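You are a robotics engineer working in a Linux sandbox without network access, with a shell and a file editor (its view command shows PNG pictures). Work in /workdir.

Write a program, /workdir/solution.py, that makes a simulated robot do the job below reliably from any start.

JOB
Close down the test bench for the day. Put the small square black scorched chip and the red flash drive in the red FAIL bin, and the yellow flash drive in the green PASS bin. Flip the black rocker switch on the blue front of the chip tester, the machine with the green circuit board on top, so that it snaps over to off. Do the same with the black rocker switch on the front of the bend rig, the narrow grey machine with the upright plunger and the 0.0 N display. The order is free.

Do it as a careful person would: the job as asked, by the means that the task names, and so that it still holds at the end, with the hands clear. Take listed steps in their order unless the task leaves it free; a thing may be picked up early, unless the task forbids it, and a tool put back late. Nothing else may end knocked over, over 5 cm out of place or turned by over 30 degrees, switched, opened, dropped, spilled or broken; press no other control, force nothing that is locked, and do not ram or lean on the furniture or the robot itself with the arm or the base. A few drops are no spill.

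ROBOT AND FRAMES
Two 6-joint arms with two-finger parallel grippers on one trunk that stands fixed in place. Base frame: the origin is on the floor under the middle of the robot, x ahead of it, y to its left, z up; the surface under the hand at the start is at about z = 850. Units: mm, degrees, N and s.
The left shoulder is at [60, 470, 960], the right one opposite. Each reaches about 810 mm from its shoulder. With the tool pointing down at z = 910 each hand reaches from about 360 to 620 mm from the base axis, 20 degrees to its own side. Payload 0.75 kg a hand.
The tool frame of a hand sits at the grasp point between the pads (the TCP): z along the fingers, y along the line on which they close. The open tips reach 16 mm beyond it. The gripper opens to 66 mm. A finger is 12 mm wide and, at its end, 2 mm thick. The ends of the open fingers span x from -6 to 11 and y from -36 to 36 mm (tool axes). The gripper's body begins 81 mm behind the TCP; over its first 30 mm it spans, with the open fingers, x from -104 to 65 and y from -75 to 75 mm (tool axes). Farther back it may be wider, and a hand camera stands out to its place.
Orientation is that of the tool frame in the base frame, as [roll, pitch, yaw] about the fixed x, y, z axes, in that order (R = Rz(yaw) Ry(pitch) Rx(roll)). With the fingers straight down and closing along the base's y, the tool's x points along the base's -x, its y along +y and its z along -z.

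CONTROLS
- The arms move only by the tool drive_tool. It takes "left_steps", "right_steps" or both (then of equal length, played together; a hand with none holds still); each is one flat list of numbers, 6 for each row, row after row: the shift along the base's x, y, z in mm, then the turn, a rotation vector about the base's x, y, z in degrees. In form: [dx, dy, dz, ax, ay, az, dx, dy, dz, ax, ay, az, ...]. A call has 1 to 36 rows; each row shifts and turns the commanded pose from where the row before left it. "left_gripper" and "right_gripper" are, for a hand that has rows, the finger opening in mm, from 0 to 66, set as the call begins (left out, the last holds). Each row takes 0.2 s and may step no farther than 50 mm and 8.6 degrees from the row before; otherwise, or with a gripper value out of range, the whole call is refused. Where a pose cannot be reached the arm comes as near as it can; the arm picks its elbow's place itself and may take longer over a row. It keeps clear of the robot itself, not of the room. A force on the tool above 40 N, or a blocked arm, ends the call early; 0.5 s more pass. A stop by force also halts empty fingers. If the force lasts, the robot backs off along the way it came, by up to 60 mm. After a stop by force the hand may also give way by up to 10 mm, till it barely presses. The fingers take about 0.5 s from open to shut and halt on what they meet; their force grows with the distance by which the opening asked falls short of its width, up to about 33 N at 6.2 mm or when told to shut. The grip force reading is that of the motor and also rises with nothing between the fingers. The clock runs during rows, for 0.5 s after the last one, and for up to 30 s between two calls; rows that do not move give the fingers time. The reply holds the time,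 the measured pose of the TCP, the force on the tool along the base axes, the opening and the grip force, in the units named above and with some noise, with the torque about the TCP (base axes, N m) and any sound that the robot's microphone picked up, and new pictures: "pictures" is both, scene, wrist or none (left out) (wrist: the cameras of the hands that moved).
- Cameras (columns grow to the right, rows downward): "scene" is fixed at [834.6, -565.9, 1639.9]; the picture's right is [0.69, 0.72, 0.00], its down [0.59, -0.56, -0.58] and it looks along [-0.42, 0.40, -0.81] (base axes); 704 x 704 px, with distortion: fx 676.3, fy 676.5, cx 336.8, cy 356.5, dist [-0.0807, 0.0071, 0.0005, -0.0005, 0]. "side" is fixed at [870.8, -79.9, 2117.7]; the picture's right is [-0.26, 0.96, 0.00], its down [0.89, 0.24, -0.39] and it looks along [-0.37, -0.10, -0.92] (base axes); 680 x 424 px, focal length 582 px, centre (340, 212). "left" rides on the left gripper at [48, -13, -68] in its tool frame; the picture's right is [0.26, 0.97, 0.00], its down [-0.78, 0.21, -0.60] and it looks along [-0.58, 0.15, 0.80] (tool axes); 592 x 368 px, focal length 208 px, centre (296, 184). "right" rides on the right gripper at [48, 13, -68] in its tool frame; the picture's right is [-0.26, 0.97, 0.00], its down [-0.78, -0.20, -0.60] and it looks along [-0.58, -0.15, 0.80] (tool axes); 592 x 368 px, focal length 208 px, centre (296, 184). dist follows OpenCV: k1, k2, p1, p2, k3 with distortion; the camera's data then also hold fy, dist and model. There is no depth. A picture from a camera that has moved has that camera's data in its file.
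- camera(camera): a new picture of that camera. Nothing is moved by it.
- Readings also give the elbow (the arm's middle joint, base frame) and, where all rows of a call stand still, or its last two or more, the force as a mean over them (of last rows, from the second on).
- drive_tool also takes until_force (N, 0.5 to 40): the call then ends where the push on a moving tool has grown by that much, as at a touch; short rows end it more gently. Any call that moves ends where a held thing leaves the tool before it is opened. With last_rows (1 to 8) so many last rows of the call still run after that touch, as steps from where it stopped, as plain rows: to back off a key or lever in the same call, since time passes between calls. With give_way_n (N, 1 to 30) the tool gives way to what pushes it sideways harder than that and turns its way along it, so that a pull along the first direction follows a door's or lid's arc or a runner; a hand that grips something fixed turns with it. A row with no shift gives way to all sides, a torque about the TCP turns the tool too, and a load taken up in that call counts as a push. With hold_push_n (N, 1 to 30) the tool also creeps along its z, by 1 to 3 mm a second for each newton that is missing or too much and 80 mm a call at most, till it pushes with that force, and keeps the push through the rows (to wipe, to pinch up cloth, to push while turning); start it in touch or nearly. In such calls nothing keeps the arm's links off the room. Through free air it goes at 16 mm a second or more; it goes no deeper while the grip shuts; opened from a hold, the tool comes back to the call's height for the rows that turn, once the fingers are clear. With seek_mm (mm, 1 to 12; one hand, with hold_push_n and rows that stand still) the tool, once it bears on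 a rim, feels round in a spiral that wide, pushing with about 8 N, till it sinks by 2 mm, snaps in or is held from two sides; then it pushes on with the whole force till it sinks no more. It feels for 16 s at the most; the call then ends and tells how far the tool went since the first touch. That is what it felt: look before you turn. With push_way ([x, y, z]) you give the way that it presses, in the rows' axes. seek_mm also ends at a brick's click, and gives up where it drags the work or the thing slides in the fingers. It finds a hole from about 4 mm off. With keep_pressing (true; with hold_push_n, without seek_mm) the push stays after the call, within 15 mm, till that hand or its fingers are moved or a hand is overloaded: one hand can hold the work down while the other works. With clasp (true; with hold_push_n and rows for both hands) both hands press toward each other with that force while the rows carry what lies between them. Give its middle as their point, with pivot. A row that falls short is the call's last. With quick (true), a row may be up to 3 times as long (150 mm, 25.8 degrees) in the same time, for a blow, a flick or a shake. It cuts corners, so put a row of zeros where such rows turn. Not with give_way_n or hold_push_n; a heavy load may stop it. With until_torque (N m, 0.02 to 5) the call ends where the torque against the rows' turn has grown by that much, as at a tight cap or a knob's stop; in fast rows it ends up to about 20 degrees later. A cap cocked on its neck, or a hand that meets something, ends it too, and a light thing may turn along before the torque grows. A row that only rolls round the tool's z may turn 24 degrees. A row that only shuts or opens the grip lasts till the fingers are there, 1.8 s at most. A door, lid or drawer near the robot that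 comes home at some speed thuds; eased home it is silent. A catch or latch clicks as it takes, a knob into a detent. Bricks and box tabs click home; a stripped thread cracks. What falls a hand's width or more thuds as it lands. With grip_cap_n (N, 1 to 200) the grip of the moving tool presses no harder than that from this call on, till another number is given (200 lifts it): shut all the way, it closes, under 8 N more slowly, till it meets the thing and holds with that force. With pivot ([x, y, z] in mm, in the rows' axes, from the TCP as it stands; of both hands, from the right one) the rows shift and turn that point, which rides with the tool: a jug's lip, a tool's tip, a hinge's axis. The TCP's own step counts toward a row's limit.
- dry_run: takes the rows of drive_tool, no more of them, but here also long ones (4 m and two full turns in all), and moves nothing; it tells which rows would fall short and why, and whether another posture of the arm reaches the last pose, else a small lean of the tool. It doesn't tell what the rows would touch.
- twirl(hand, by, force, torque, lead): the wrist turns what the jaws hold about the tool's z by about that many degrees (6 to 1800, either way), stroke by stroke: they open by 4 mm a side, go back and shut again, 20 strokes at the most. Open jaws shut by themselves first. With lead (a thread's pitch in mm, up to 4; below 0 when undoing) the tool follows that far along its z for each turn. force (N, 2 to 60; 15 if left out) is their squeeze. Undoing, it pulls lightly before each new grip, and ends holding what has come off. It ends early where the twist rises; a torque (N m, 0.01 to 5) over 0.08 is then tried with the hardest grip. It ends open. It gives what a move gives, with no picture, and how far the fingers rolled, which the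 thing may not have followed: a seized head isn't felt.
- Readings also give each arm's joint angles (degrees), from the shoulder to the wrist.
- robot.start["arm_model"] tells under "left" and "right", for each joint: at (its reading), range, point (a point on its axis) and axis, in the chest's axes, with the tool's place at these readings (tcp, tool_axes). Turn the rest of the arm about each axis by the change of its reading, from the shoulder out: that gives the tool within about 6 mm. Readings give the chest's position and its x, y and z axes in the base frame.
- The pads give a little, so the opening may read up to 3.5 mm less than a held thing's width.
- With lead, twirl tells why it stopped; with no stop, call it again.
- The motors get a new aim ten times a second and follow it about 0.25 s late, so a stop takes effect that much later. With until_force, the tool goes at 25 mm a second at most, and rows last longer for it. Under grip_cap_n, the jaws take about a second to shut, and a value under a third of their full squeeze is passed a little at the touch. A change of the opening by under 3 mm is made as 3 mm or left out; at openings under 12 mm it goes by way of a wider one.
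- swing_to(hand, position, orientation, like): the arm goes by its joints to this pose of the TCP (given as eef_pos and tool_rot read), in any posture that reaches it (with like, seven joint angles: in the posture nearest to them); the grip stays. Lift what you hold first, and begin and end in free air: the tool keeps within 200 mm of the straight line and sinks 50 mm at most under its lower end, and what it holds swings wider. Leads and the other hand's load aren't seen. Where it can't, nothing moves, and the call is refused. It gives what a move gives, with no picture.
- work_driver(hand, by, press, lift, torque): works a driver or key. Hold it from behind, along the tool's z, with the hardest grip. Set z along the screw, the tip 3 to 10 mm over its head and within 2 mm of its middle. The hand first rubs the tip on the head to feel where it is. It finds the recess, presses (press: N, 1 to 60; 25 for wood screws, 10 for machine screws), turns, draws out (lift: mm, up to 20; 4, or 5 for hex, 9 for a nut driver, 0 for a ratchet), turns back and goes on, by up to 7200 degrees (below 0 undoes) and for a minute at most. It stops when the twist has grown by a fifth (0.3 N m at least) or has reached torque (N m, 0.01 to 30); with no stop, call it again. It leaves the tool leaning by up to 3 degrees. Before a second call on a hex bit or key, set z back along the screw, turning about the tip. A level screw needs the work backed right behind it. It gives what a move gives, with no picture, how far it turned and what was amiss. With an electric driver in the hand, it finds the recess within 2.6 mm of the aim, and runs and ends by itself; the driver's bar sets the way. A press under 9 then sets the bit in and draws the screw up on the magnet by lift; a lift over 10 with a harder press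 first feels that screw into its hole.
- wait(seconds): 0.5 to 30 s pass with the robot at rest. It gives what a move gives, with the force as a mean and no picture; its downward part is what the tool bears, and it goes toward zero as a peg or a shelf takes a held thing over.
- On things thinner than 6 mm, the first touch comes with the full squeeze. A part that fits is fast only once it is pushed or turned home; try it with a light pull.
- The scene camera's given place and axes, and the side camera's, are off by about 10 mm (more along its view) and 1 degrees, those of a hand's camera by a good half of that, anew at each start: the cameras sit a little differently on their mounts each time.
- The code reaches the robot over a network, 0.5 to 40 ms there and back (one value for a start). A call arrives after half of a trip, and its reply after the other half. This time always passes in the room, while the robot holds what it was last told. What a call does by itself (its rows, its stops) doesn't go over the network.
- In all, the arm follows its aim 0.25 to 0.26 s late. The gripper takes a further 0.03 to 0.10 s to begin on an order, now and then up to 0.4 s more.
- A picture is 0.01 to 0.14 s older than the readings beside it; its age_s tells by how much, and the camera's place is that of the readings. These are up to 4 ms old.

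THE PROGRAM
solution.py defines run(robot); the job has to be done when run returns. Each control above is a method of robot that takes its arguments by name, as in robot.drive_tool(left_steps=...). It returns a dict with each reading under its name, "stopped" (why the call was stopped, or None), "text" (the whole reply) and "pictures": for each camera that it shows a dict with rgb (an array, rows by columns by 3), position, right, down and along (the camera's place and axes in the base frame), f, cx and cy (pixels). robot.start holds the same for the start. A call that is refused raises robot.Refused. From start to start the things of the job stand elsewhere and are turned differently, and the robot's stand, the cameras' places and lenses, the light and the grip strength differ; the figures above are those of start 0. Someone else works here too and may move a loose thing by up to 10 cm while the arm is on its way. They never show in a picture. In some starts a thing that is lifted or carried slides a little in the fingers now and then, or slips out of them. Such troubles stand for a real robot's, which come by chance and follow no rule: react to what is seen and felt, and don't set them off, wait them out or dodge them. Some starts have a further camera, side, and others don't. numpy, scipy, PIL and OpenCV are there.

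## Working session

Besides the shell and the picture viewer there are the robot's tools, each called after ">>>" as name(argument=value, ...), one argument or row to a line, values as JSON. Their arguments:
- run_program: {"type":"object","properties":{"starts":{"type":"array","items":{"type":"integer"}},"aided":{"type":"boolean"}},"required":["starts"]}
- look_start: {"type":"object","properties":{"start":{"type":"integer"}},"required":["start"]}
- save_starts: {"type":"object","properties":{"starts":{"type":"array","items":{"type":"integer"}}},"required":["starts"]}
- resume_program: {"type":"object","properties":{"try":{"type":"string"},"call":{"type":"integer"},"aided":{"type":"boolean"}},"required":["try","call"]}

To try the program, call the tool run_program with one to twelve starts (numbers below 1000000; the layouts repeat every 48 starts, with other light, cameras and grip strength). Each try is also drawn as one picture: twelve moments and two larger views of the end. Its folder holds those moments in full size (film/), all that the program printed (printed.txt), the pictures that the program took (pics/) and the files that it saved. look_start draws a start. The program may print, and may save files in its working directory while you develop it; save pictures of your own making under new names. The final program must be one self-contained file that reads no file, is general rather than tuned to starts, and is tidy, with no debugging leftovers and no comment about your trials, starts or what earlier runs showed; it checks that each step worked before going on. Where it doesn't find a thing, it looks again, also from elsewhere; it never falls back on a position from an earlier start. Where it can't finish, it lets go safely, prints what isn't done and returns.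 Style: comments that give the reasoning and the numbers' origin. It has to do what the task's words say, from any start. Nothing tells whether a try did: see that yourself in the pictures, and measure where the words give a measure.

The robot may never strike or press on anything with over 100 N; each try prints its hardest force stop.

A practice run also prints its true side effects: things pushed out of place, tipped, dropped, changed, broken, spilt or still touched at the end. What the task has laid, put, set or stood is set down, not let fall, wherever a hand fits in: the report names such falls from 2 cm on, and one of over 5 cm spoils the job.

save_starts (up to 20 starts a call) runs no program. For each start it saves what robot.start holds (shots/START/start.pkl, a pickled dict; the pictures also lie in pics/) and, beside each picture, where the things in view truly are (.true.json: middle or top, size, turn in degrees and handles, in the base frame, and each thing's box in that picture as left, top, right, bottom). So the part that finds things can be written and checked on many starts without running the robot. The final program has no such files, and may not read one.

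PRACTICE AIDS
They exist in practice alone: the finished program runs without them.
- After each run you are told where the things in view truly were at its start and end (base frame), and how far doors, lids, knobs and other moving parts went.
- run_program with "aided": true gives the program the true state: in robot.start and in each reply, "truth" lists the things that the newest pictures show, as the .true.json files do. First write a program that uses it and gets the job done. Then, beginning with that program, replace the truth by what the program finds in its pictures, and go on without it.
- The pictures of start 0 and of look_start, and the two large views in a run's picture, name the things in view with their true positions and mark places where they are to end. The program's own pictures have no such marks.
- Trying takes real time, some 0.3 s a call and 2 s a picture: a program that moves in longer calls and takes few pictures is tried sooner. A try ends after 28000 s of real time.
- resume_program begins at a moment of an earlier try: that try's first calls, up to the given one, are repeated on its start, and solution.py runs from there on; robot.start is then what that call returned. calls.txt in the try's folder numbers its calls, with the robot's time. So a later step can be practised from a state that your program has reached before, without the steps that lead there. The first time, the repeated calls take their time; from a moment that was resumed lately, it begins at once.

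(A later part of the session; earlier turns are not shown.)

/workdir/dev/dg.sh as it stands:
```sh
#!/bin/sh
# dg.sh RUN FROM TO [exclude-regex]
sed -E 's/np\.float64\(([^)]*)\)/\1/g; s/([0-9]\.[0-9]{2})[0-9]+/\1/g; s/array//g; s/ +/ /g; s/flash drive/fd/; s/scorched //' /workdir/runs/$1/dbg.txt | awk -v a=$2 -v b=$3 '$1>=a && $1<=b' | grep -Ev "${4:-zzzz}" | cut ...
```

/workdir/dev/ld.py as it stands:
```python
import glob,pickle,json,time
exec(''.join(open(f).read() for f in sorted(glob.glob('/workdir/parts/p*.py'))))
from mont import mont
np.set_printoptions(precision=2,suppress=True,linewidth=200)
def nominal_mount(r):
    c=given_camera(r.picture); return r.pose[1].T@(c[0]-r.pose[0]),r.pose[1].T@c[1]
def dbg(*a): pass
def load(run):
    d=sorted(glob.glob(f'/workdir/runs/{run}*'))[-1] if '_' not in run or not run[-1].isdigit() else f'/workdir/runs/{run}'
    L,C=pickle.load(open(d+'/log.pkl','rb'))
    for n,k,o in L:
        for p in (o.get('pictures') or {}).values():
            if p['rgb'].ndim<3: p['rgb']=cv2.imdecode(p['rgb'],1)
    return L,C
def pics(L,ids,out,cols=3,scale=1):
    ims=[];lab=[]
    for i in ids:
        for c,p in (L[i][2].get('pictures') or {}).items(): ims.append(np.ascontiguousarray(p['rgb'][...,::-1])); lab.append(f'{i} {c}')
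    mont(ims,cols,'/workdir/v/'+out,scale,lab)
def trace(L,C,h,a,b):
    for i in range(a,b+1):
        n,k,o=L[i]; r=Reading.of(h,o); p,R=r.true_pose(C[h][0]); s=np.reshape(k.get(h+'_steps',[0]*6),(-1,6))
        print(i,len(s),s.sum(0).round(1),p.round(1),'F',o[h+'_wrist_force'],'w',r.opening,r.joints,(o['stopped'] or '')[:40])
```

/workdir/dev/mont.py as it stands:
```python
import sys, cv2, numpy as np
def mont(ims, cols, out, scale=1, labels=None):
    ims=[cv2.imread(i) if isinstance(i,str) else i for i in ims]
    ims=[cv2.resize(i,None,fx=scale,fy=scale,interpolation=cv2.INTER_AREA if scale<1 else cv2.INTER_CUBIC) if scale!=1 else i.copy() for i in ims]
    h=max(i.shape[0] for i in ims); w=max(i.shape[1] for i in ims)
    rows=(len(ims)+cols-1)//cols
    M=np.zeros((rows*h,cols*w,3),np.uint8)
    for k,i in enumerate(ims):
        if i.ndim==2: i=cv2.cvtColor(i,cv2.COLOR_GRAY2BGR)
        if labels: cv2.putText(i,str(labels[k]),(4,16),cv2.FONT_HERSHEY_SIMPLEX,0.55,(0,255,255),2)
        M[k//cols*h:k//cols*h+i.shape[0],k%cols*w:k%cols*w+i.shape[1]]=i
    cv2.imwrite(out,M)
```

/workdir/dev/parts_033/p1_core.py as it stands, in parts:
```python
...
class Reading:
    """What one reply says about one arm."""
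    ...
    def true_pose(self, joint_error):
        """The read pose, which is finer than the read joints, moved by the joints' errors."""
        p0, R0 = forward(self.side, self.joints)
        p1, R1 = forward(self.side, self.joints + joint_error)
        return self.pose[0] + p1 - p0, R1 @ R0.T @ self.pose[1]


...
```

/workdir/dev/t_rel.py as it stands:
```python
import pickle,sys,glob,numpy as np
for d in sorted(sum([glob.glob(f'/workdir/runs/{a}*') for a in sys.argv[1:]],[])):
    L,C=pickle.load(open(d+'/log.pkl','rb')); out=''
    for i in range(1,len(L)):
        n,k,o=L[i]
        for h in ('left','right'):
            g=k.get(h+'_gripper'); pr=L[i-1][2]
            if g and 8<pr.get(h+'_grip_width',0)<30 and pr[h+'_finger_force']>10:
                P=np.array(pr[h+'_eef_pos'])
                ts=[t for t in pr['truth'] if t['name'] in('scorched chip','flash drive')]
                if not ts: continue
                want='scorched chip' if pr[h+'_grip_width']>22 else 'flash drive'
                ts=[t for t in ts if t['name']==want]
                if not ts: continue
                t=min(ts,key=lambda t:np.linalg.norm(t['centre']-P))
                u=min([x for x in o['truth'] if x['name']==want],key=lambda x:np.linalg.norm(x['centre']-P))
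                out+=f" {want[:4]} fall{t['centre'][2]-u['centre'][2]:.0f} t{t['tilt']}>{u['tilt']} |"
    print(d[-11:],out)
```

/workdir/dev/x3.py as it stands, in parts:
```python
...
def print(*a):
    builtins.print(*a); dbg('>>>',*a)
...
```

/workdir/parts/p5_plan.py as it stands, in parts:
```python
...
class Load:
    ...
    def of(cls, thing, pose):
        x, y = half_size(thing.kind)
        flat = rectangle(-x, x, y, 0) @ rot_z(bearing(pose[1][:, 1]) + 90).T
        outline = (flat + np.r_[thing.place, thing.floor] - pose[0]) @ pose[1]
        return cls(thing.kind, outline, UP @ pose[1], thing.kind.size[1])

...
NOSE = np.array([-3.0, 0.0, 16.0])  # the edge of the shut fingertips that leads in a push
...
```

>>> run_program(
  starts=[60,62,71,72,73,74,75,76,77,79],
  aided=true,
)

```text
start 60: the program ran to its end; ended at 263 s after 172 calls; force stops 0; side effects: none; picture: runs/036_start60/film.png
truly, at the start (base frame, mm): chip tester power switch middle [761.0, -222.0, 888.0], turned to 7.0 degrees (shut -7.0, open 7.0); bend rig power switch middle [787.0, -454.0, 883.0], turned to 7.0 degrees (shut -7.0, open 7.0); flash drive middle [399.0, -294.0, 855.0], turned 11.0 degrees; fail bin middle [443.0, -476.0, 875.0], turned -71.0 degrees; flash drive middle [513.0, -302.0, 855.0], turned 86.0 degrees; pass bin middle [359.0, -31.0, 875.0], turned 109.0 degrees; scorched chip middle [571.0, -293.0, 852.0], turned -116.0 degrees; test board middle [581.0, -442.0, 852.0], turned -81.0 degrees; flash module middle [578.0, -588.0, 851.0], turned -79.0 degrees; flash module middle [632.0, -577.0, 851.0], turned -90.0 degrees; log book middle [648.0, 140.0, 874.0], turned -82.0 degrees; test bench drives drawer middle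 [395.0, -241.0, 667.0], slid to 0.0 (shut 0.0, open 380.0); log book middle [647.0, 140.0, 858.0], turned -81.0 degrees; test board middle [686.0, -435.0, 852.0], turned -88.0 degrees; memory card middle [594.0, -687.0, 852.0], turned -74.0 degrees
truly, at the end (base frame, mm): chip tester power switch middle [761.0, -222.0, 888.0], turned to -7.0 degrees (shut -7.0, open 7.0); bend rig power switch middle [787.0, -454.0, 883.0], turned to -7.0 degrees (shut -7.0, open 7.0); flash drive middle [443.0, -478.0, 858.0], turned -45.0 degrees; fail bin middle [437.0, -476.0, 875.0], turned -70.0 degrees; flash drive middle [358.0, -24.0, 858.0], turned 131.0 degrees; pass bin middle [359.0, -31.0, 875.0], turned 109.0 degrees; scorched chip middle [472.0, -463.0, 855.0], turned -163.0 degrees; test board middle [581.0, -442.0, 852.0], turned -81.0 degrees; flash module middle [578.0, -588.0, 851.0], turned -79.0 degrees; flash module middle [632.0, -577.0, 851.0], turned -90.0 degrees; memory card middle [594.0, -687.0, 852.0], turned -74.0 degrees; test board middle [686.0, -435.0, 852.0], turned -88.0 degrees; memory module middle [704.0, -594.0, 852.0], turned -82.0 degrees; plastic tweezers middle [704.0, -277.0, 854.0], turned -76.0 degrees
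truly, parts that move: chip tester power switch turns from -7 (shut) to 7 (open) degrees: 7 at the start, -7 to 7 on the way, -7 at the end; bend rig power switch turns from -7 (shut) to 7 (open) degrees: 7 at the start, -7 to 7 on the way, -7 at the end; test bench drives drawer slides from 0 (shut) to 380 (open) mm: 0 at the start, 0 to 0 on the way, 0 at the end; bend rig zero button slides from 0 (shut) to 2 (open) mm: -0 at the start, -0 to -0 on the way, -0 at the end; chip tester start button slides from 0 (shut) to 2 (open) mm: -0 at the start, -0 to -0 on the way, -0 at the end; bend rig ram slides from 0 (shut) to 20 (open) mm: -0 at the start, -0 to -0 on the way, -0 at the end; chip tester test dial turns from -30 (shut) to 30 (open) degrees: -30 at the start, -30 to -30 on the way, -30 at the end; test bench modules drawer slides from 0 (shut) to 380 (open) mm: 0 at the start, 0 to 0 on the way, 0 at the end
Setback: the red flash drive seems to have moved.
The bench is closed down.

start 62: the program ran to its end; ended at 242 s after 157 calls; force stops 0; side effects: none; picture: runs/036_start62/film.png
truly, at the start (base frame, mm): chip tester power switch middle [705.0, 467.0, 888.0], turned to 7.0 degrees (shut -7.0, open 7.0); bend rig power switch middle [727.0, 235.0, 883.0], turned to 7.0 degrees (shut -7.0, open 7.0); flash drive middle [331.0, 301.0, 855.0], turned 4.0 degrees; fail bin middle [381.0, 117.0, 875.0], turned 6.0 degrees; flash drive middle [444.0, 311.0, 855.0], turned 147.0 degrees; pass bin middle [265.0, 611.0, 875.0], turned -67.0 degrees; scorched chip middle [515.0, 393.0, 852.0], turned 120.0 degrees; flash module middle [531.0, 107.0, 851.0], turned -80.0 degrees; memory card middle [545.0, 8.0, 852.0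], turned -75.0 degrees; test board middle [537.0, 253.0, 852.0], turned -82.0 degrees; flash module middle [585.0, 117.0, 851.0], turned -91.0 degrees; cleanroom wiper middle [591.0, -103.0, 853.0], its own corners [[530.0, -58.0, 851.0], [529.0, -64.0, 851.0], [534.0, -65.0, 852.0], [540.0, -61.0, 854.0]], 30% lying open; test board middle [642.0, 258.0, 852.0], turned -89.0 degrees; plastic tweezers middle [663.0, 416.0, 854.0], turned -77.0 degrees; memory module middle [657.0, 99.0, 852.0], turned -83.0 degrees; chip tester start button middle [704.0, 511.0, 899.0], slid to -0.0 (shut 0.0, open 2.0)
truly, at the end (base frame, mm): chip tester power switch middle [705.0, 467.0, 888.0], turned to -7.0 degrees (shut -7.0, open 7.0); bend rig power switch middle [727.0, 235.0, 883.0], turned to -7.0 degrees (shut -7.0, open 7.0); flash drive middle [389.0, 102.0, 858.0], turned -16.0 degrees; fail bin middle [381.0, 117.0, 875.0], turned 6.0 degrees; flash drive middle [266.0, 603.0, 858.0], turned -85.0 degrees; pass bin middle [265.0, 611.0, 875.0], turned -67.0 degrees; scorched chip middle [382.0, 149.0, 855.0], turned 90.0 degrees; solid-state drive middle [619.0, -472.0, 855.0], turned 5.0 degrees; solid-state drive middle [609.0, -368.0, 855.0], turned 4.0 degrees; test board middle [537.0, 253.0, 852.0], turned -82.0 degrees; antistatic foam pad middle [630.0, -592.0, 863.0]; plastic tweezers middle [663.0, 416.0, 854.0], turned -77.0 degrees; solid-state drive middle [600.0, -263.0, 855.0], turned 7.0 degrees; chip tester start button middle [704.0, 511.0, 899.0], slid to -0.0 (shut 0.0, open 2.0); chip tester test dial middle [689.0, 576.0, 894.0], turned to -30.0 degrees (shut -30.0, open 30.0); drive copier mode dial middle [708.0, -446.0, 891.0], turned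 to -60.0 degrees (shut -60.0, open 60.0)
truly, parts that move: chip tester power switch turns from -7 (shut) to 7 (open) degrees: 7 at the start, -7 to 7 on the way, -7 at the end; bend rig power switch turns from -7 (shut) to 7 (open) degrees: 7 at the start, -7 to 7 on the way, -7 at the end; chip tester start button slides from 0 (shut) to 2 (open) mm: -0 at the start, -0 to -0 on the way, -0 at the end; chip tester test dial turns from -30 (shut) to 30 (open) degrees: -30 at the start, -30 to -30 on the way, -30 at the end; drive copier start button slides from 0 (shut) to 2 (open) mm: -0 at the start, -0 to -0 on the way, -0 at the end; bend rig zero button slides from 0 (shut) to 2 (open) mm: -0 at the start, -0 to -0 on the way, -0 at the end; bend rig ram slides from 0 (shut) to 20 (open) mm: -0 at the start, -0 to -0 on the way, -0 at the end; drive copier mode dial turns from -60 (shut) to 60 (open) degrees: -60 at the start, -60 to -60 on the way, -60 at the end
The bench is closed down.

start 71: the program ran to its end; ended at 232 s after 153 calls; force stops 0; side effects: none; picture: runs/036_start71/film.png
truly, at the start (base frame, mm): chip tester power switch middle [809.0, -310.0, 888.0], turned to 7.0 degrees (shut -7.0, open 7.0); bend rig power switch middle [790.0, -542.0, 883.0], turned to 7.0 degrees (shut -7.0, open 7.0); flash drive middle [362.0, -386.0, 855.0], turned 56.0 degrees; fail bin middle [484.0, -596.0, 875.0], turned -170.0 degrees; flash drive middle [507.0, -346.0, 855.0], turned -123.0 degrees; pass bin middle [422.0, -141.0, 875.0], turned 44.0 degrees; scorched chip middle [657.0, -373.0, 852.0], turned 48.0 degrees; test board middle [628.0, -493.0, 852.0], turned -92.0 degrees; test bench drives drawer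 middle [446.0, -258.0, 667.0], slid to 0.0 (shut 0.0, open 380.0)
truly, at the end (base frame, mm): chip tester power switch middle [809.0, -310.0, 888.0], turned to -7.0 degrees (shut -7.0, open 7.0); bend rig power switch middle [790.0, -542.0, 883.0], turned to -7.0 degrees (shut -7.0, open 7.0); flash drive middle [492.0, -607.0, 858.0], turned 13.0 degrees; fail bin middle [483.0, -596.0, 875.0], turned -170.0 degrees; flash drive middle [416.0, -144.0, 858.0], turned -139.0 degrees; pass bin middle [422.0, -141.0, 875.0], turned 44.0 degrees; scorched chip middle [472.0, -564.0, 855.0], turned 4.0 degrees; test board middle [628.0, -493.0, 852.0], turned -92.0 degrees; flash module middle [596.0, -636.0, 851.0], turned -90.0 degrees; flash module middle [651.0, -636.0, 851.0], turned -101.0 degrees; memory card middle [593.0, -736.0, 852.0], turned -85.0 degrees; test board middle [732.0, -507.0, 852.0], turned -99.0 degrees
truly, parts that move: chip tester power switch turns from -7 (shut) to 7 (open) degrees: 7 at the start, -7 to 7 on the way, -7 at the end; bend rig power switch turns from -7 (shut) to 7 (open) degrees: 7 at the start, -7 to 7 on the way, -7 at the end; test bench drives drawer slides from 0 (shut) to 380 (open) mm: 0 at the start, 0 to 0 on the way, 0 at the end; bend rig zero button slides from 0 (shut) to 2 (open) mm: -0 at the start, -0 to -0 on the way, -0 at the end; bend rig ram slides from 0 (shut) to 20 (open) mm: -0 at the start, -0 to -0 on the way, -0 at the end; chip tester start button slides from 0 (shut) to 2 (open) mm: -0 at the start, -0 to -0 on the way, -0 at the end; chip tester test dial turns from -30 (shut) to 30 (open) degrees: -30 at the start, -30 to -30 on the way, -30 at the end; desiccator door turns from 0 (shut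) to 105 (open) degrees: 0 at the start, 0 to 0 on the way, 0 at the end
The bench is closed down.

start 72: the program ran to its end; ended at 342 s after 210 calls; force stops 2, the hardest at 40 N; side effects: none; picture: runs/036_start72/film.png
truly, at the start (base frame, mm): chip tester power switch middle [742.0, -90.0, 888.0], turned to 7.0 degrees (shut -7.0, open 7.0); bend rig power switch middle [721.0, -322.0, 883.0], turned to 7.0 degrees (shut -7.0, open 7.0); flash drive middle [343.0, -102.0, 855.0], turned 135.0 degrees; fail bin middle [410.0, -360.0, 875.0], turned -101.0 degrees; flash drive middle [539.0, -58.0, 855.0], turned -16.0 degrees; pass bin middle [476.0, 84.0, 875.0], turned 64.0 degrees; scorched chip middle [606.0, -128.0, 852.0], turned -176.0 degrees; flash module middle [536.0, -416.0, 851.0], turned -90.0 degrees; test board middle [569.0, -273.0, 852.0], turned -92.0 degrees; flash module middle [592.0, -416.0, 851.0], turned -101.0 degrees; memory card middle [533.0, -516.0, 852.0], turned -85.0 degrees; test bench drives drawer middle [379.0, -36.0, 667.0], slid to 0.0 (shut 0.0, open 380.0); test board middle [673.0, -287.0, 852.0], turned -99.0 degrees; memory module middle [659.0, -447.0, 852.0], turned -93.0 degrees; bend rig zero button middle [727.0, -281.0, 894.0], slid to -0.0 (shut 0.0, open 2.0); cleanroom wiper middle [528.0, -631.0, 853.0], its own corners [[476.0, -576.0, 851.0], [473.0, -581.0, 851.0], [478.0, -583.0, 852.0], [485.0, -580.0, 854.0]], 30% lying open
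truly, at the end (base frame, mm): chip tester power switch middle [742.0, -90.0, 888.0], turned to -7.0 degrees (shut -7.0, open 7.0); bend rig power switch middle [721.0, -322.0, 883.0], turned to -7.0 degrees (shut -7.0, open 7.0); flash drive middle [425.0, -359.0, 858.0], turned 76.0 degrees; fail bin middle [410.0, -360.0, 875.0], turned -101.0 degrees; flash drive middle [465.0, 101.0, 858.0], turned 92.0 degrees; pass bin middle [476.0, 84.0, 875.0], turned 64.0 degrees; scorched chip middle [391.0, -349.0, 855.0], turned -117.0 degrees; memory card middle [533.0, -516.0, 852.0], turned -85.0 degrees; flash module middle [536.0, -416.0, 851.0], turned -90.0 degrees; cleanroom wiper middle [528.0, -631.0, 853.0], its own corners [[476.0, -576.0, 851.0], [473.0, -581.0, 851.0], [478.0, -583.0, 852.0], [485.0, -580.0, 854.0]], 30% lying open; flash module middle [592.0, -416.0, 851.0], turned -101.0 degrees; test board middle [569.0, -273.0, 852.0], turned -92.0 degrees; memory module middle [659.0, -447.0, 852.0], turned -93.0 degrees; desiccator door middle [732.0, -610.0, 1114.0], turned to 0.0 degrees (shut 0.0, open 105.0); solid-state drive middle [539.0, -792.0, 855.0], turned -3.0 degrees; antistatic brush middle [683.0, -633.0, 857.0], turned -92.0 degrees
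truly, parts that move: chip tester power switch turns from -7 (shut) to 7 (open) degrees: 7 at the start, -7 to 7 on the way, -7 at the end; bend rig power switch turns from -7 (shut) to 7 (open) degrees: 7 at the start, -7 to 7 on the way, -7 at the end; test bench drives drawer slides from 0 (shut) to 380 (open) mm: 0 at the start, 0 to 0 on the way, 0 at the end; bend rig zero button slides from 0 (shut) to 2 (open) mm: -0 at the start, -0 to -0 on the way, -0 at the end; desiccator door turns from 0 (shut) to 105 (open) degrees: 0 at the start, 0 to 0 on the way, 0 at the end; bend rig ram slides from 0 (shut) to 20 (open) mm: -0 at the start, -0 to -0 on the way, -0 at the end; chip tester start button slides from 0 (shut) to 2 (open) mm: -0 at the start, -0 to -0 on the way, -0 at the end; chip tester test dial turns from -30 (shut) to 30 (open) degrees: -30 at the start, -30 to -30 on the way, -30 at the end
The bench is closed down.

start 73: the program ran to its end; ended at 234 s after 148 calls; force stops 0; side effects: none; picture: runs/036_start73/film.png
truly, at the start (base frame, mm): chip tester power switch middle [706.0, 428.0, 888.0], turned to 7.0 degrees (shut -7.0, open 7.0); bend rig power switch middle [722.0, 195.0, 883.0], turned to 7.0 degrees (shut -7.0, open 7.0); flash drive middle [337.0, 236.0, 855.0], turned 149.0 degrees; fail bin middle [350.0, 90.0, 875.0], turned -152.0 degrees; flash drive middle [301.0, 375.0, 855.0], turned -162.0 degrees; pass bin middle [343.0, 612.0, 875.0], turned -144.0 degrees; scorched chip middle [554.0, 350.0, 852.0], turned -137.0 degrees; flash module middle [535.0, 72.0, 851.0], turned -81.0 degrees; memory card middle [547.0, -27.0, 852.0], turned -76.0 degrees; test board middle [545.0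, 219.0, 852.0], turned -83.0 degrees; flash module middle [590.0, 81.0, 851.0], turned -92.0 degrees; plastic tweezers middle [675.0, 378.0, 854.0], turned -78.0 degrees; cleanroom wiper middle [579.0, -140.0, 853.0], its own corners [[519.0, -94.0, 851.0], [518.0, -99.0, 851.0], [522.0, -101.0, 852.0], [529.0, -96.0, 854.0]], 30% lying open; chip tester start button middle [705.0, 471.0, 899.0], slid to -0.0 (shut 0.0, open 2.0); chip tester test dial middle [693.0, 537.0, 894.0], turned to -30.0 degrees (shut -30.0, open 30.0); test bench drives drawer middle [339.0, 425.0, 667.0], slid to 0.0 (shut 0.0, open 380.0)
truly, at the end (base frame, mm): chip tester power switch middle [706.0, 428.0, 888.0], turned to -7.0 degrees (shut -7.0, open 7.0); bend rig power switch middle [722.0, 195.0, 883.0], turned to -7.0 degrees (shut -7.0, open 7.0); flash drive middle [346.0, 93.0, 860.0], turned 133.0 degrees; fail bin middle [350.0, 90.0, 875.0], turned -152.0 degrees; flash drive middle [337.0, 611.0, 858.0], turned -168.0 degrees; pass bin middle [343.0, 612.0, 875.0], turned -144.0 degrees; scorched chip middle [337.0, 119.0, 855.0], turned -51.0 degrees; solid-state drive middle [603.0, -404.0, 855.0], turned 3.0 degrees; solid-state drive middle [610.0, -509.0, 855.0], turned 4.0 degrees; solid-state drive middle [596.0, -299.0, 855.0], turned 6.0 degrees; antistatic foam pad middle [607.0, -629.0, 863.0]; drive copier mode dial middle [688.0, -485.0, 891.0], turned to -60.0 degrees (shut -60.0, open 60.0); test board middle [545.0, 219.0, 852.0], turned -83.0 degrees; chip tester test dial middle [693.0, 537.0, 894.0], turned to -30.0 degrees (shut -30.0, open 30.0); drive copier start button middle [700.0, -549.0, 896.0], slid to -0.0 (shut 0.0, open 2.0); chip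 tester start button middle [705.0, 471.0, 899.0], slid to -0.0 (shut 0.0, open 2.0)
truly, parts that move: chip tester power switch turns from -7 (shut) to 7 (open) degrees: 7 at the start, -7 to 7 on the way, -7 at the end; bend rig power switch turns from -7 (shut) to 7 (open) degrees: 7 at the start, -7 to 7 on the way, -7 at the end; chip tester start button slides from 0 (shut) to 2 (open) mm: -0 at the start, -0 to -0 on the way, -0 at the end; chip tester test dial turns from -30 (shut) to 30 (open) degrees: -30 at the start, -30 to -30 on the way, -30 at the end; test bench drives drawer slides from 0 (shut) to 380 (open) mm: 0 at the start, 0 to 0 on the way, 0 at the end; drive copier mode dial turns from -60 (shut) to 60 (open) degrees: -60 at the start, -60 to -60 on the way, -60 at the end; bend rig zero button slides from 0 (shut) to 2 (open) mm: -0 at the start, -0 to -0 on the way, -0 at the end; bend rig ram slides from 0 (shut) to 20 (open) mm: -0 at the start, -0 to -0 on the way, -0 at the end
The bench is closed down.

start 74: the program ran to its end; ended at 235 s after 155 calls; force stops 0; side effects: none; picture: runs/036_start74/film.png
truly, at the start (base frame, mm): chip tester power switch middle [708.0, 452.0, 888.0], turned to 7.0 degrees (shut -7.0, open 7.0); bend rig power switch middle [732.0, 220.0, 883.0], turned to 7.0 degrees (shut -7.0, open 7.0); flash drive middle [357.0, 291.0, 855.0], turned 147.0 degrees; fail bin middle [456.0, 147.0, 875.0], turned -8.0 degrees; flash drive middle [454.0, 312.0, 855.0], turned 82.0 degrees; pass bin middle [437.0, 505.0, 875.0], turned -112.0 degrees; scorched chip middle [593.0, 379.0, 852.0], turned 148.0 degrees; solid-state drive middle [666.0, -485.0, 855.0], turned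 6.0 degrees; solid-state drive middle [655.0, -381.0, 855.0], turned 5.0 degrees; antistatic foam pad middle [643.0, -608.0, 863.0]; drive copier mode dial middle [720.0, -461.0, 891.0], turned to -60.0 degrees (shut -60.0, open 60.0); drive copier start button middle [734.0, -525.0, 896.0], slid to -0.0 (shut 0.0, open 2.0); drive copier stop button middle [739.0, -566.0, 896.0], slid to -0.0 (shut 0.0, open 2.0); pen middle [679.0, -710.0, 855.0], turned 2.0 degrees; drive copier power switch middle [744.0, -638.0, 885.0], turned to 7.0 degrees (shut -7.0, open 7.0); test board middle [577.0, 240.0, 852.0], turned -81.0 degrees
truly, at the end (base frame, mm): chip tester power switch middle [708.0, 452.0, 888.0], turned to -7.0 degrees (shut -7.0, open 7.0); bend rig power switch middle [732.0, 220.0, 883.0], turned to -7.0 degrees (shut -7.0, open 7.0); flash drive middle [448.0, 144.0, 858.0], turned 171.0 degrees; fail bin middle [456.0, 143.0, 875.0], turned -8.0 degrees; flash drive middle [433.0, 497.0, 858.0], turned -115.0 degrees; pass bin middle [437.0, 505.0, 875.0], turned -112.0 degrees; scorched chip middle [462.0, 180.0, 855.0], turned 175.0 degrees; solid-state drive middle [666.0, -485.0, 855.0], turned 6.0 degrees; solid-state drive middle [655.0, -381.0, 855.0], turned 5.0 degrees; antistatic foam pad middle [643.0, -608.0, 863.0]; test board middle [577.0, 240.0, 852.0], turned -81.0 degrees; chip tester test dial middle [691.0, 561.0, 894.0], turned to -30.0 degrees (shut -30.0, open 30.0); chip tester start button middle [706.0, 495.0, 899.0], slid to -0.0 (shut 0.0, open 2.0); test bench drives drawer middle [342.0, 437.0, 667.0], slid to 0.0 (shut 0.0, open 380.0); drive copier mode dial middle [720.0, -461.0, 891.0], turned to -60.0 degrees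 (shut -60.0, open 60.0); drive copier start button middle [734.0, -525.0, 896.0], slid to -0.0 (shut 0.0, open 2.0)
truly, parts that move: chip tester power switch turns from -7 (shut) to 7 (open) degrees: 7 at the start, -7 to 7 on the way, -7 at the end; bend rig power switch turns from -7 (shut) to 7 (open) degrees: 7 at the start, -7 to 7 on the way, -7 at the end; drive copier mode dial turns from -60 (shut) to 60 (open) degrees: -60 at the start, -60 to -60 on the way, -60 at the end; drive copier start button slides from 0 (shut) to 2 (open) mm: -0 at the start, -0 to -0 on the way, -0 at the end; drive copier stop button slides from 0 (shut) to 2 (open) mm: -0 at the start, -0 to -0 on the way, -0 at the end; drive copier power switch turns from -7 (shut) to 7 (open) degrees: 7 at the start, 7 to 7 on the way, 7 at the end; chip tester test dial turns from -30 (shut) to 30 (open) degrees: -30 at the start, -30 to -30 on the way, -30 at the end; chip tester start button slides from 0 (shut) to 2 (open) mm: -0 at the start, -0 to -0 on the way, -0 at the end
The bench is closed down.

start 75: the program ran to its end; ended at 239 s after 156 calls; force stops 0; side effects: none; picture: runs/036_start75/film.png
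truly, at the start (base frame, mm): chip tester power switch middle [715.0, -260.0, 888.0], turned to 7.0 degrees (shut -7.0, open 7.0); bend rig power switch middle [703.0, -493.0, 883.0], turned to 7.0 degrees (shut -7.0, open 7.0); flash drive middle [472.0, -250.0, 855.0], turned -172.0 degrees; fail bin middle [341.0, -511.0, 875.0], turned 60.0 degrees; flash drive middle [555.0, -284.0, 855.0], turned -119.0 degrees; pass bin middle [480.0, -84.0, 875.0], turned 176.0 degrees; scorched chip middle [497.0, -326.0, 852.0], turned 92.0 degrees; test board middle [518.0, -437.0, 852.0], turned -90.0 degrees; flash module middle [491.0, -581.0, 851.0], turned -88.0 degrees; flash module middle [546.0, -579.0, 851.0], turned -99.0 degrees; test board middle [623.0, -448.0, 852.0], turned -97.0 degrees
truly, at the end (base frame, mm): chip tester power switch middle [715.0, -260.0, 888.0], turned to -7.0 degrees (shut -7.0, open 7.0); bend rig power switch middle [703.0, -493.0, 883.0], turned to -7.0 degrees (shut -7.0, open 7.0); flash drive middle [319.0, -511.0, 858.0], turned -145.0 degrees; fail bin middle [336.0, -510.0, 875.0], turned 60.0 degrees; flash drive middle [477.0, -85.0, 858.0], turned -158.0 degrees; pass bin middle [480.0, -84.0, 875.0], turned 176.0 degrees; scorched chip middle [374.0, -517.0, 855.0], turned 155.0 degrees; test board middle [518.0, -437.0, 852.0], turned -90.0 degrees; flash module middle [491.0, -581.0, 851.0], turned -88.0 degrees; flash module middle [546.0, -579.0, 851.0], turned -99.0 degrees; memory card middle [491.0, -681.0, 852.0], turned -83.0 degrees; test board middle [623.0, -448.0, 852.0], turned -97.0 degrees; memory module middle [614.0, -607.0, 852.0], turned -91.0 degrees; bend rig zero button middle [707.0,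 -452.0, 894.0], slid to -0.0 (shut 0.0, open 2.0); plastic tweezers middle [666.0, -295.0, 854.0], turned -85.0 degrees; cleanroom wiper middle [520.0, -809.0, 853.0], its own corners [[466.0, -755.0, 851.0], [464.0, -761.0, 851.0], [469.0, -763.0, 852.0], [476.0, -759.0, 854.0]], 30% lying open
truly, parts that move: chip tester power switch turns from -7 (shut) to 7 (open) degrees: 7 at the start, -7 to 7 on the way, -7 at the end; bend rig power switch turns from -7 (shut) to 7 (open) degrees: 7 at the start, -7 to 7 on the way, -7 at the end; bend rig zero button slides from 0 (shut) to 2 (open) mm: -0 at the start, -0 to -0 on the way, -0 at the end; bend rig ram slides from 0 (shut) to 20 (open) mm: -0 at the start, -0 to -0 on the way, -0 at the end; chip tester start button slides from 0 (shut) to 2 (open) mm: -0 at the start, -0 to -0 on the way, -0 at the end; chip tester test dial turns from -30 (shut) to 30 (open) degrees: -30 at the start, -30 to -30 on the way, -30 at the end; test bench drives drawer slides from 0 (shut) to 380 (open) mm: 0 at the start, 0 to 0 on the way, 0 at the end; chip tester socket lid turns from 0 (shut) to 105 (open) degrees: -0 at the start, -0 to -0 on the way, -0 at the end
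The bench is closed down.

start 76: the program ran to its end; ended at 239 s after 159 calls; force stops 0; side effects: none; picture: runs/036_start76/film.png
truly, at the start (base frame, mm): chip tester power switch middle [740.0, -184.0, 888.0], turned to 7.0 degrees (shut -7.0, open 7.0); bend rig power switch middle [716.0, -416.0, 883.0], turned to 7.0 degrees (shut -7.0, open 7.0); flash drive middle [393.0, -152.0, 855.0], turned 100.0 degrees; fail bin middle [384.0, -518.0, 875.0], turned -29.0 degrees; flash drive middle [496.0, -215.0, 855.0], turned -96.0 degrees; pass bin middle [573.0, 3.0, 875.0], turned 15.0 degrees; scorched chip middle [563.0, -245.0, 852.0], turned 64.0 degrees; test board middle [565.0, -365.0, 852.0], turned -93.0 degrees; flash module middle [530.0, -507.0, 851.0], turned -91.0 degrees; flash module middle [585.0, -508.0, 851.0], turned -102.0 degrees; test bench drives drawer middle [377.0, -125.0, 667.0], slid to 0.0 (shut 0.0, open 380.0); memory card middle [525.0, -607.0, 852.0], turned -86.0 degrees; test board middle [669.0, -381.0, 852.0], turned -100.0 degrees; bend rig zero button middle [723.0, -375.0, 894.0], slid to -0.0 (shut 0.0, open 2.0); memory module middle [653.0, -540.0, 852.0], turned -94.0 degrees; plastic tweezers middle [719.0, -230.0, 854.0], turned -88.0 degrees
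truly, at the end (base frame, mm): chip tester power switch middle [740.0, -184.0, 888.0], turned to -7.0 degrees (shut -7.0, open 7.0); bend rig power switch middle [716.0, -416.0, 883.0], turned to -7.0 degrees (shut -7.0, open 7.0); flash drive middle [385.0, -531.0, 858.0], turned -9.0 degrees; fail bin middle [384.0, -518.0, 875.0], turned -29.0 degrees; flash drive middle [575.0, -22.0, 858.0], turned -138.0 degrees; pass bin middle [573.0, 3.0, 875.0], turned 15.0 degrees; scorched chip middle [403.0, -488.0, 855.0], turned -39.0 degrees; flash module middle [530.0, -507.0, 851.0], turned -91.0 degrees; memory card middle [525.0, -607.0, 852.0], turned -86.0 degrees; test board middle [565.0, -365.0, 852.0], turned -93.0 degrees; flash module middle [585.0, -508.0, 851.0], turned -102.0 degrees; cleanroom wiper middle [519.0, -723.0, 853.0], its own corners [[467.0, -667.0, 851.0], [465.0, -672.0, 851.0], [470.0, -674.0, 852.0], [477.0, -671.0, 854.0]], 30% lying open; memory module middle [653.0, -540.0, 852.0], turned -94.0 degrees; test board middle [669.0, -381.0, 852.0], turned -100.0 degrees; bend rig zero button middle [723.0, -375.0, 894.0], slid to -0.0 (shut 0.0, open 2.0)
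truly, parts that move: chip tester power switch turns from -7 (shut) to 7 (open) degrees: 7 at the start, -7 to 7 on the way, -7 at the end; bend rig power switch turns from -7 (shut) to 7 (open) degrees: 7 at the start, -7 to 7 on the way, -7 at the end; test bench drives drawer slides from 0 (shut) to 380 (open) mm: 0 at the start, 0 to 0 on the way, 0 at the end; bend rig zero button slides from 0 (shut) to 2 (open) mm: -0 at the start, -0 to -0 on the way, -0 at the end; desiccator door turns from 0 (shut) to 105 (open) degrees: 0 at the start, 0 to 0 on the way, 0 at the end; bend rig ram slides from 0 (shut) to 20 (open) mm: -0 at the start, -0 to -0 on the way, -0 at the end; chip tester start button slides from 0 (shut) to 2 (open) mm: -0 at the start, -0 to -0 on the way, -0 at the end; chip tester test dial turns from -30 (shut) to 30 (open) degrees: -30 at the start, -30 to -30 on the way, -30 at the end
The bench is closed down.

start 77: the program ran to its end; ended at 222 s after 146 calls; force stops 0; side effects: none; picture: runs/036_start77/film.png
truly, at the start (base frame, mm): chip tester power switch middle [702.0, 451.0, 888.0], turned to 7.0 degrees (shut -7.0, open 7.0); bend rig power switch middle [724.0, 218.0, 883.0], turned to 7.0 degrees (shut -7.0, open 7.0); flash drive middle [247.0, 470.0, 855.0], turned 145.0 degrees; fail bin middle [392.0, 242.0, 875.0], turned -1.0 degrees; flash drive middle [426.0, 429.0, 855.0], turned 36.0 degrees; pass bin middle [459.0, 576.0, 875.0], turned 136.0 degrees; scorched chip middle [521.0, 369.0, 852.0], turned -109.0 degrees; solid-state drive middle [604.0, -490.0, 855.0], turned 5.0 degrees; solid-state drive middle [594.0, -386.0, 855.0], turned 4.0 degrees; antistatic foam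 pad middle [628.0, -609.0, 863.0]; solid-state drive middle [585.0, -281.0, 855.0], turned 7.0 degrees; drive copier mode dial middle [706.0, -463.0, 891.0], turned to -60.0 degrees (shut -60.0, open 60.0); drive copier start button middle [720.0, -526.0, 896.0], slid to -0.0 (shut 0.0, open 2.0); test board middle [522.0, 235.0, 852.0], turned -82.0 degrees; drive copier stop button middle [724.0, -567.0, 896.0], slid to -0.0 (shut 0.0, open 2.0); pen middle [663.0, -711.0, 855.0], turned 1.0 degrees
truly, at the end (base frame, mm): chip tester power switch middle [702.0, 451.0, 888.0], turned to -7.0 degrees (shut -7.0, open 7.0); bend rig power switch middle [724.0, 218.0, 883.0], turned to -7.0 degrees (shut -7.0, open 7.0); flash drive middle [386.0, 231.0, 858.0], turned 176.0 degrees; fail bin middle [392.0, 242.0, 875.0], turned -1.0 degrees; flash drive middle [464.0, 572.0, 858.0], turned -15.0 degrees; pass bin middle [459.0, 576.0, 875.0], turned 136.0 degrees; scorched chip middle [396.0, 275.0, 855.0], turned -96.0 degrees; solid-state drive middle [604.0, -490.0, 855.0], turned 5.0 degrees; solid-state drive middle [594.0, -386.0, 855.0], turned 4.0 degrees; antistatic foam pad middle [628.0, -609.0, 863.0]; test board middle [522.0, 235.0, 852.0], turned -82.0 degrees; plastic tweezers middle [647.0, 398.0, 854.0], turned -77.0 degrees; drive copier mode dial middle [706.0, -463.0, 891.0], turned to -60.0 degrees (shut -60.0, open 60.0); chip tester test dial middle [686.0, 560.0, 894.0], turned to -30.0 degrees (shut -30.0, open 30.0); chip tester start button middle [701.0, 494.0, 899.0], slid to -0.0 (shut 0.0, open 2.0); drive copier start button middle [720.0, -526.0, 896.0], slid to -0.0 (shut 0.0, open 2.0)
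truly, parts that move: chip tester power switch turns from -7 (shut) to 7 (open) degrees: 7 at the start, -7 to 7 on the way, -7 at the end; bend rig power switch turns from -7 (shut) to 7 (open) degrees: 7 at the start, -7 to 7 on the way, -7 at the end; drive copier mode dial turns from -60 (shut) to 60 (open) degrees: -60 at the start, -60 to -60 on the way, -60 at the end; drive copier start button slides from 0 (shut) to 2 (open) mm: -0 at the start, -0 to -0 on the way, -0 at the end; drive copier stop button slides from 0 (shut) to 2 (open) mm: -0 at the start, -0 to -0 on the way, -0 at the end; chip tester test dial turns from -30 (shut) to 30 (open) degrees: -30 at the start, -30 to -30 on the way, -30 at the end; chip tester start button slides from 0 (shut) to 2 (open) mm: -0 at the start, -0 to -0 on the way, -0 at the end; bend rig zero button slides from 0 (shut) to 2 (open) mm: -0 at the start, -0 to -0 on the way, -0 at the end
The bench is closed down.

start 79: the program ran to its end; ended at 341 s after 202 calls; force stops 2, the hardest at 40 N; side effects: none; picture: runs/036_start79/film.png
truly, at the start (base frame, mm): chip tester power switch middle [732.0, 133.0, 888.0], turned to 7.0 degrees (shut -7.0, open 7.0); bend rig power switch middle [719.0, -100.0, 883.0], turned to 7.0 degrees (shut -7.0, open 7.0); flash drive middle [311.0, 95.0, 855.0], turned 149.0 degrees; fail bin middle [278.0, -131.0, 875.0], turned -176.0 degrees; flash drive middle [527.0, 153.0, 855.0], turned -42.0 degrees; pass bin middle [396.0, 320.0, 875.0], turned 150.0 degrees; scorched chip middle [554.0, 79.0, 852.0], turned 18.0 degrees; flash module middle [507.0, -198.0, 851.0], turned -88.0 degrees; test board middle [535.0, -54.0, 852.0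], turned -90.0 degrees; flash module middle [562.0, -196.0, 851.0], turned -99.0 degrees; memory card middle [506.0, -298.0, 852.0], turned -83.0 degrees; test board middle [639.0, -65.0, 852.0], turned -97.0 degrees; memory module middle [630.0, -225.0, 852.0], turned -91.0 degrees; test bench drives drawer middle [368.0, 175.0, 667.0], slid to 0.0 (shut 0.0, open 380.0); cleanroom wiper middle [536.0, -415.0, 853.0], its own corners [[482.0, -361.0, 851.0], [480.0, -367.0, 851.0], [484.0, -369.0, 852.0], [491.0, -365.0, 854.0]], 30% lying open; plastic tweezers middle [683.0, 88.0, 854.0], turned -85.0 degrees
truly, at the end (base frame, mm): chip tester power switch middle [732.0, 133.0, 888.0], turned to -7.0 degrees (shut -7.0, open 7.0); bend rig power switch middle [719.0, -100.0, 883.0], turned to -7.0 degrees (shut -7.0, open 7.0); flash drive middle [277.0, -99.0, 861.0], turned 95.0 degrees; fail bin middle [276.0, -125.0, 875.0], turned -175.0 degrees; flash drive middle [405.0, 320.0, 858.0], turned -25.0 degrees; pass bin middle [396.0, 320.0, 875.0], turned 150.0 degrees; scorched chip middle [273.0, -93.0, 855.0], turned 6.0 degrees; cleanroom wiper middle [536.0, -415.0, 853.0], its own corners [[482.0, -361.0, 851.0], [480.0, -367.0, 851.0], [484.0, -369.0, 852.0], [491.0, -365.0, 854.0]], 30% lying open; solid-state drive middle [521.0, -574.0, 855.0], turned -1.0 degrees; memory card middle [506.0, -298.0, 852.0], turned -83.0 degrees; solid-state drive middle [515.0, -679.0, 855.0], turned -4.0 degrees; solvent dispenser middle [631.0, -565.0, 894.0], turned -93.0 degrees; log book middle [681.0, 509.0, 874.0], turned -91.0 degrees; log book middle [680.0, 509.0, 858.0], turned -91.0 degrees; antistatic brush middle [660.0, -411.0, 857.0], turned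 -90.0 degrees; flash module middle [507.0, -198.0, 851.0], turned -88.0 degrees
truly, parts that move: chip tester power switch turns from -7 (shut) to 7 (open) degrees: 7 at the start, -7 to 7 on the way, -7 at the end; bend rig power switch turns from -7 (shut) to 7 (open) degrees: 7 at the start, -7 to 7 on the way, -7 at the end; test bench drives drawer slides from 0 (shut) to 380 (open) mm: 0 at the start, 0 to 0 on the way, 0 at the end; desiccator nitrogen valve turns from 0 (shut) to 90 (open) degrees: -0 at the start, -0 to -0 on the way, -0 at the end; chip tester test dial turns from -30 (shut) to 30 (open) degrees: -30 at the start, -30 to -30 on the way, -30 at the end; chip tester start button slides from 0 (shut) to 2 (open) mm: -0 at the start, -0 to -0 on the way, -0 at the end; desiccator door turns from 0 (shut) to 105 (open) degrees: 0 at the start, 0 to 0 on the way, 0 at the end; bend rig zero button slides from 0 (shut) to 2 (open) mm: -0 at the start, -0 to -0 on the way, -0 at the end
Setback: the scorched chip seems to have moved.
The bench is closed down.
```

```bash
cd /workdir/dev; cp -r ../parts parts_036; python3 t_rel.py 036; for s in 72 79; do echo == $s; sh dg.sh 036_start$s 0 300 | grep -E 'press|!!!|end|display' | cut -c1-110; done; python3 -m pyflakes --version 2>&1 | head -1
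```

```text
036_start60  scor fall4 t3>0 | scor fall13 t13>0 | flas fall1 t0>0 | flas fall2 t0>0 |
036_start62  scor fall4 t2>0 | scor fall14 t16>0 | flas fall3 t0>0 | flas fall0 t0>0 |
036_start71  scor fall3 t12>0 | scor fall14 t16>0 | flas fall4 t0>0 | flas fall3 t0>0 |
036_start72  scor fall6 t15>0 | scor fall14 t7>0 | flas fall2 t0>0 | flas fall0 t4>0 | flas fall2 t2>0 |
036_start73  scor fall4 t15>0 | scor fall15 t16>0 | flas fall12 t15>4 | flas fall2 t1>0 |
036_start74  scor fall3 t2>0 | scor fall13 t17>0 | flas fall3 t1>0 | flas fall2 t1>0 |
036_start75  scor fall2 t0>0 | scor fall15 t19>0 | flas fall2 t3>0 | flas fall3 t6>0 |
036_start76  scor fall4 t1>0 | scor fall16 t17>0 | flas fall5 t1>0 | flas fall14 t30>0 |
036_start77  scor fall2 t1>0 | scor fall15 t17>0 | flas fall4 t1>0 | flas fall4 t0>0 |
036_start79  scor fall3 t2>0 | scor fall5 t5>0 | flas fall5 t15>0 | flas fall1 t5>0 |
== 72
20 panel bend rig [ 730.4 -317.7 881.7] -4.1 0.82
125 panel bend rig [ 731.6 -299.1 880.8] -3.5 0.79
158 press Press(side='right', lean=74, swing=0, cost=26.18) 792.93 0
169 !!! None click
169 end 12.4 step 2 give 0.2 [-21.7, -13.3, 3.4]
172 display 0.10 0.05 True
172 press Press(side='right', lean=74, swing=0, cost=26.18) 792.93 8
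181 !!! stopped in row 2 (right hand): the force on the tool passed its limit at 40 N (the readings are from a
181 end 9.9 step 10.9 give 0.2 [12.1, 7.3, 0.0]
182 !!! stopped in row 3 (right hand): the force on the tool passed its limit at 40 N (the readings are from a
186 display 0.10 0.04 False
188 press Press(side='right', lean=74, swing=0, cost=0.0) 687.48 0
201 !!! None click
201 end 8.6 step 2 give 0.4 [-22.2, -5.6, 1.7]
204 display 0.25 0.00 True
== 79
20 panel bend rig [ 716.4 -109. 881. ] -3.7 0.83
91 panel bend rig [ 724.7 -101. 880.6] -2.6 0.87
150 press Press(side='left', lean=74, swing=0, cost=10.21) 758.84 0
162 !!! stopped in row 2 (left hand): the force on the tool passed its limit at 40 N (the readings are from af
162 end 13.2 step 2 give 0.29 [6.3, -3.6, 0.1]
165 display 0.26 0.25 True
165 press Press(side='left', lean=74, swing=0, cost=10.21) 758.84 8
174 !!! stopped in row 2 (left hand): the force on the tool passed its limit at 40 N (the readings are from af
174 end 10.3 step 9.6 give 0.29 [-9.5, 5.0, -0.4]
177 display 0.26 0.06 True
180 press Press(side='right', lean=74, swing=0, cost=10.66) 760.28 0
193 !!! None click
193 end 8.6 step 2 give 0.29 [-24.3, -13.8, 1.3]
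196 display 0.26 0.00 True
python3.13: No module named pyflakes
```

```bash
cd /workdir/dev && cat > t_x.py <<'E'
from ld import *
ims=[];lab=[]
for run,h,a,b in (('036_start79','left',157,177),('036_start72','right',166,186)):
    L,C=load(run)
    for i in range(a,b+1):
        n,k,o=L[i]; r=Reading.of(h,o); p,R=r.true_pose(C[h][0]); s=np.reshape(k.get(h+'_steps',[0]*6),(-1,6))
        print(i,s.sum(0)[:3].round(1),(p+R@NOSE).round(1),o[h+'_wrist_force'],[t['now'] for t in o['truth'] if t['name']=='chip tester power switch'],o.get('heard'),(o['stopped'] or '')[:20])
    if '79' in run: print(L[162][2]['text'][:900])
    for i in ((150,165,177) if '79' in run else (158,172,186)):
        for c,p in (L[i][2].get('pictures') or {}).items(): ims.append(np.ascontiguousarray(p['rgb'][100:330,140:460,::-1])); lab.append(f'{run[-2:]} {i}')
mont(ims,3,'/workdir/v/a.png',1.3,lab)
E
python3 t_x.py
```

```text
157 [ 15.9  -7.  -11.3] [707.  132.8 898.6] [-23.9, 11.8, -0.3] [7.0] None 
158 [11.8 -2.8 -4.1] [719.3 130.9 892.4] [-23.3, 13.3, 2.9] [7.0] None 
159 [ 1.3 -1.8  1.5] [720.9 130.  895.4] [-25.9, 14.0, -0.9] [7.0] None 
160 [ 1.3 -1.7 -0.7] [722.3 129.4 897.7] [-8.0, 3.9, 4.4] [7.0] None 
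161 [ 1.2 -1.8 -1.6] [723.1 129.6 892.3] [-21.1, 12.1, 4.1] [6.8] None 
162 [ 1.  -2.4  1.5] [722.6 126.6 892.5] [6.3, -3.6, 0.1] [7.0] click stopped in row 2 (le
163 [-67.8  36.5  74.1] [658.6 162.4 953.7] [21.5, -10.1, -3.1] [6.9] None 
164 [ -5.5 186.8   6.8] [646.8 350.7 973.4] [-13.4, 1.1, -6.2] [6.9] None 
165 [0. 0. 0.] [646.9 350.8 973.5] [-13.2, 3.5, -6.8] [6.9] None 
166 [ -13.3 -174.3  -22.4] [640.4 178.1 956.3] [9.5, -4.2, 3.0] [6.9] None 
167 [ 27.4 -21.3 -25.6] [663.9 159.  935. ] [-17.6, 9.6, 0.8] [6.9] None 
168 [0. 0. 0.] [663.9 159.  935. ] [-18.2, 9.7, 0.6] [6.9] None 
169 [ 28.7 -15.7 -24.8] [692.9 144.2 908.5] [-20.5, 12.0, 0.5] [6.9] None 
170 [0. 0. 0.] [693.  144.2 908.6] [-21.2, 11.5, 0.0] [6.9] None 
171 [0. 0. 0.] [693.1 144.2 909.2] [-22.4, 12.2, 0.0] [6.9] None 
172 [14.7 -9.  -9.6] [708.4 134.8 900.6] [-24.0, 13.5, 1.0] [6.9] None 
173 [10.  -5.  -6.2] [717.9 129.2 895. ] [-6.8, 3.5, 3.6] [6.9] None 
174 [ 8.7 -3.7 -0.5] [724.5 124.2 893.8] [-9.5, 5.0, -0.4] [-7.0] click stopped in row 2 (le
175 [-69.8  38.7  72.8] [658.  161.  954.8] [21.3, -12.2, -2.7] [-7.0] None 
176 [ -5.  188.2   5.6] [647.5 352.4 966.7] [-9.0, 1.5, -6.8] [-7.0] None 
177 [0. 0. 0.] [647.5 352.4 966.7] [-10.4, 1.8, -6.3] [-7.0] None 
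clock: 278.9
left_eef_pos: [711.7, 135.8, 906.0]
left_tool_rot: [173.3, 54.0, 145.9]
left_wrist_force: [6.3, -3.6, 0.1]
left_wrist_torque: [-0.18, -0.19, -0.01]
left_grip_width: 0.0
left_finger_force: 0.0
left_joint angles: [27.5, 53.9, 0.0, 48.8, -3.5, 23.1, -0.7]
left_elbow: [306.0, 341.9, 1088.2]
right_eef_pos: [344.5, -466.0, 1066.7]
right_tool_rot: [179.6, 0.7, -179.2]
right_wrist_force: [0.2, -0.6, 0.3]
right_wrist_torque: [0.01, -0.18, -0.03]
right_grip_width: 65.9
right_finger_force: 0.0
right_joint angles: [0.6, -14.6, 0.0, 104.4, 0.4, 89.5, -0.3]
right_elbow: [42.1, -470.0, 1264.9]
left joints allow a turn about the tool's z of: [170.0, -170.0]
chest position: [-0.1, 0.2, 959.9]
chest axes: [[1.0, 0.0, 0.0], [0.0, 1.0, 0.0], [0.0, 0.0, 1.0]]
heard: click
stops so far: 1, the hardest at 40 N
stopped in row 2 (left hand): the force on the tool passed its limit at 40 N (the readin
166 [10.5  5.7 -4.2] [737.2 -97.6 898.6] [-22.0, -11.0, 3.0] [7.0] None 
167 [ 1.3  1.6 -1.8] [739.8 -96.3 900.1] [-9.0, -5.2, 4.0] [7.0] None 
168 [ 1.2  1.8 -1.8] [741.6 -96.7 899. ] [-16.9, -10.0, 5.8] [4.4] None 
169 [ 0.7  2.4 -1.6] [742.1 -94.8 894.8] [-21.7, -13.3, 3.4] [-7.0] click 
170 [-66.9 -36.1  72. ] [ 677.3 -128.4  939.9] [25.3, 12.9, -3.6] [-7.0] None 
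171 [-122.6   71.    41.3] [551.7 -55.7 976.9] [-0.8, -1.2, -10.3] [-7.0] None 
172 [0. 0. 0.] [551.7 -55.7 976.8] [-0.1, -0.8, -8.4] [-7.0] None 
173 [102.1 -84.2 -25.2] [ 653.9 -139.2  989.5] [3.5, 3.9, 6.8] [-7.0] None 
174 [ 33.7  15.3 -59.8] [ 684.6 -126.9  919. ] [-22.9, -12.6, 1.2] [-7.0] None 
175 [0. 0. 0.] [ 684.9 -125.8  919.5] [-24.1, -11.9, 0.3] [-7.0] None 
176 [25.9 14.3 -7.7] [ 711.  -111.9  913.1] [-27.8, -14.9, 0.0] [-7.0] None 
177 [0. 0. 0.] [ 711.  -111.9  913.1] [-28.0, -15.3, 0.3] [-7.0] None 
178 [0. 0. 0.] [ 711.2 -111.5  912.2] [-28.0, -15.0, -0.1] [-7.0] None 
179 [ 14.8   8.5 -11.1] [ 726.3 -103.3  900.6] [-28.7, -15.2, 1.4] [-7.0] None 
180 [10.1  6.  -4.9] [735.8 -98.4 896.3] [-27.8, -15.3, 2.4] [-7.0] None 
181 [ 8.9  5.8 -0.7] [742.5 -90.8 896.1] [12.1, 7.3, 0.0] [-7.0] None stopped in row 2 (ri
182 [-67.3 -40.   70.8] [734.5 -96.6 891.5] [-28.7, -16.8, 0.8] [-7.0] None stopped in row 3 (ri
183 [-46.7 -25.8  41.8] [ 689.5 -121.7  906.3] [25.1, 13.9, -4.7] [-7.0] None 
184 [-29.8 -16.4  28.5] [ 661.  -138.6  939.1] [22.6, 11.4, -4.2] [-7.0] None 
185 [-105.5   81.6   44.2] [552.7 -54.3 977.1] [-2.9, -2.9, -8.7] [-7.0] None 
186 [0. 0. 0.] [552.4 -54.6 977.9] [-3.2, -2.9, -9.1] [-7.0] None 
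```

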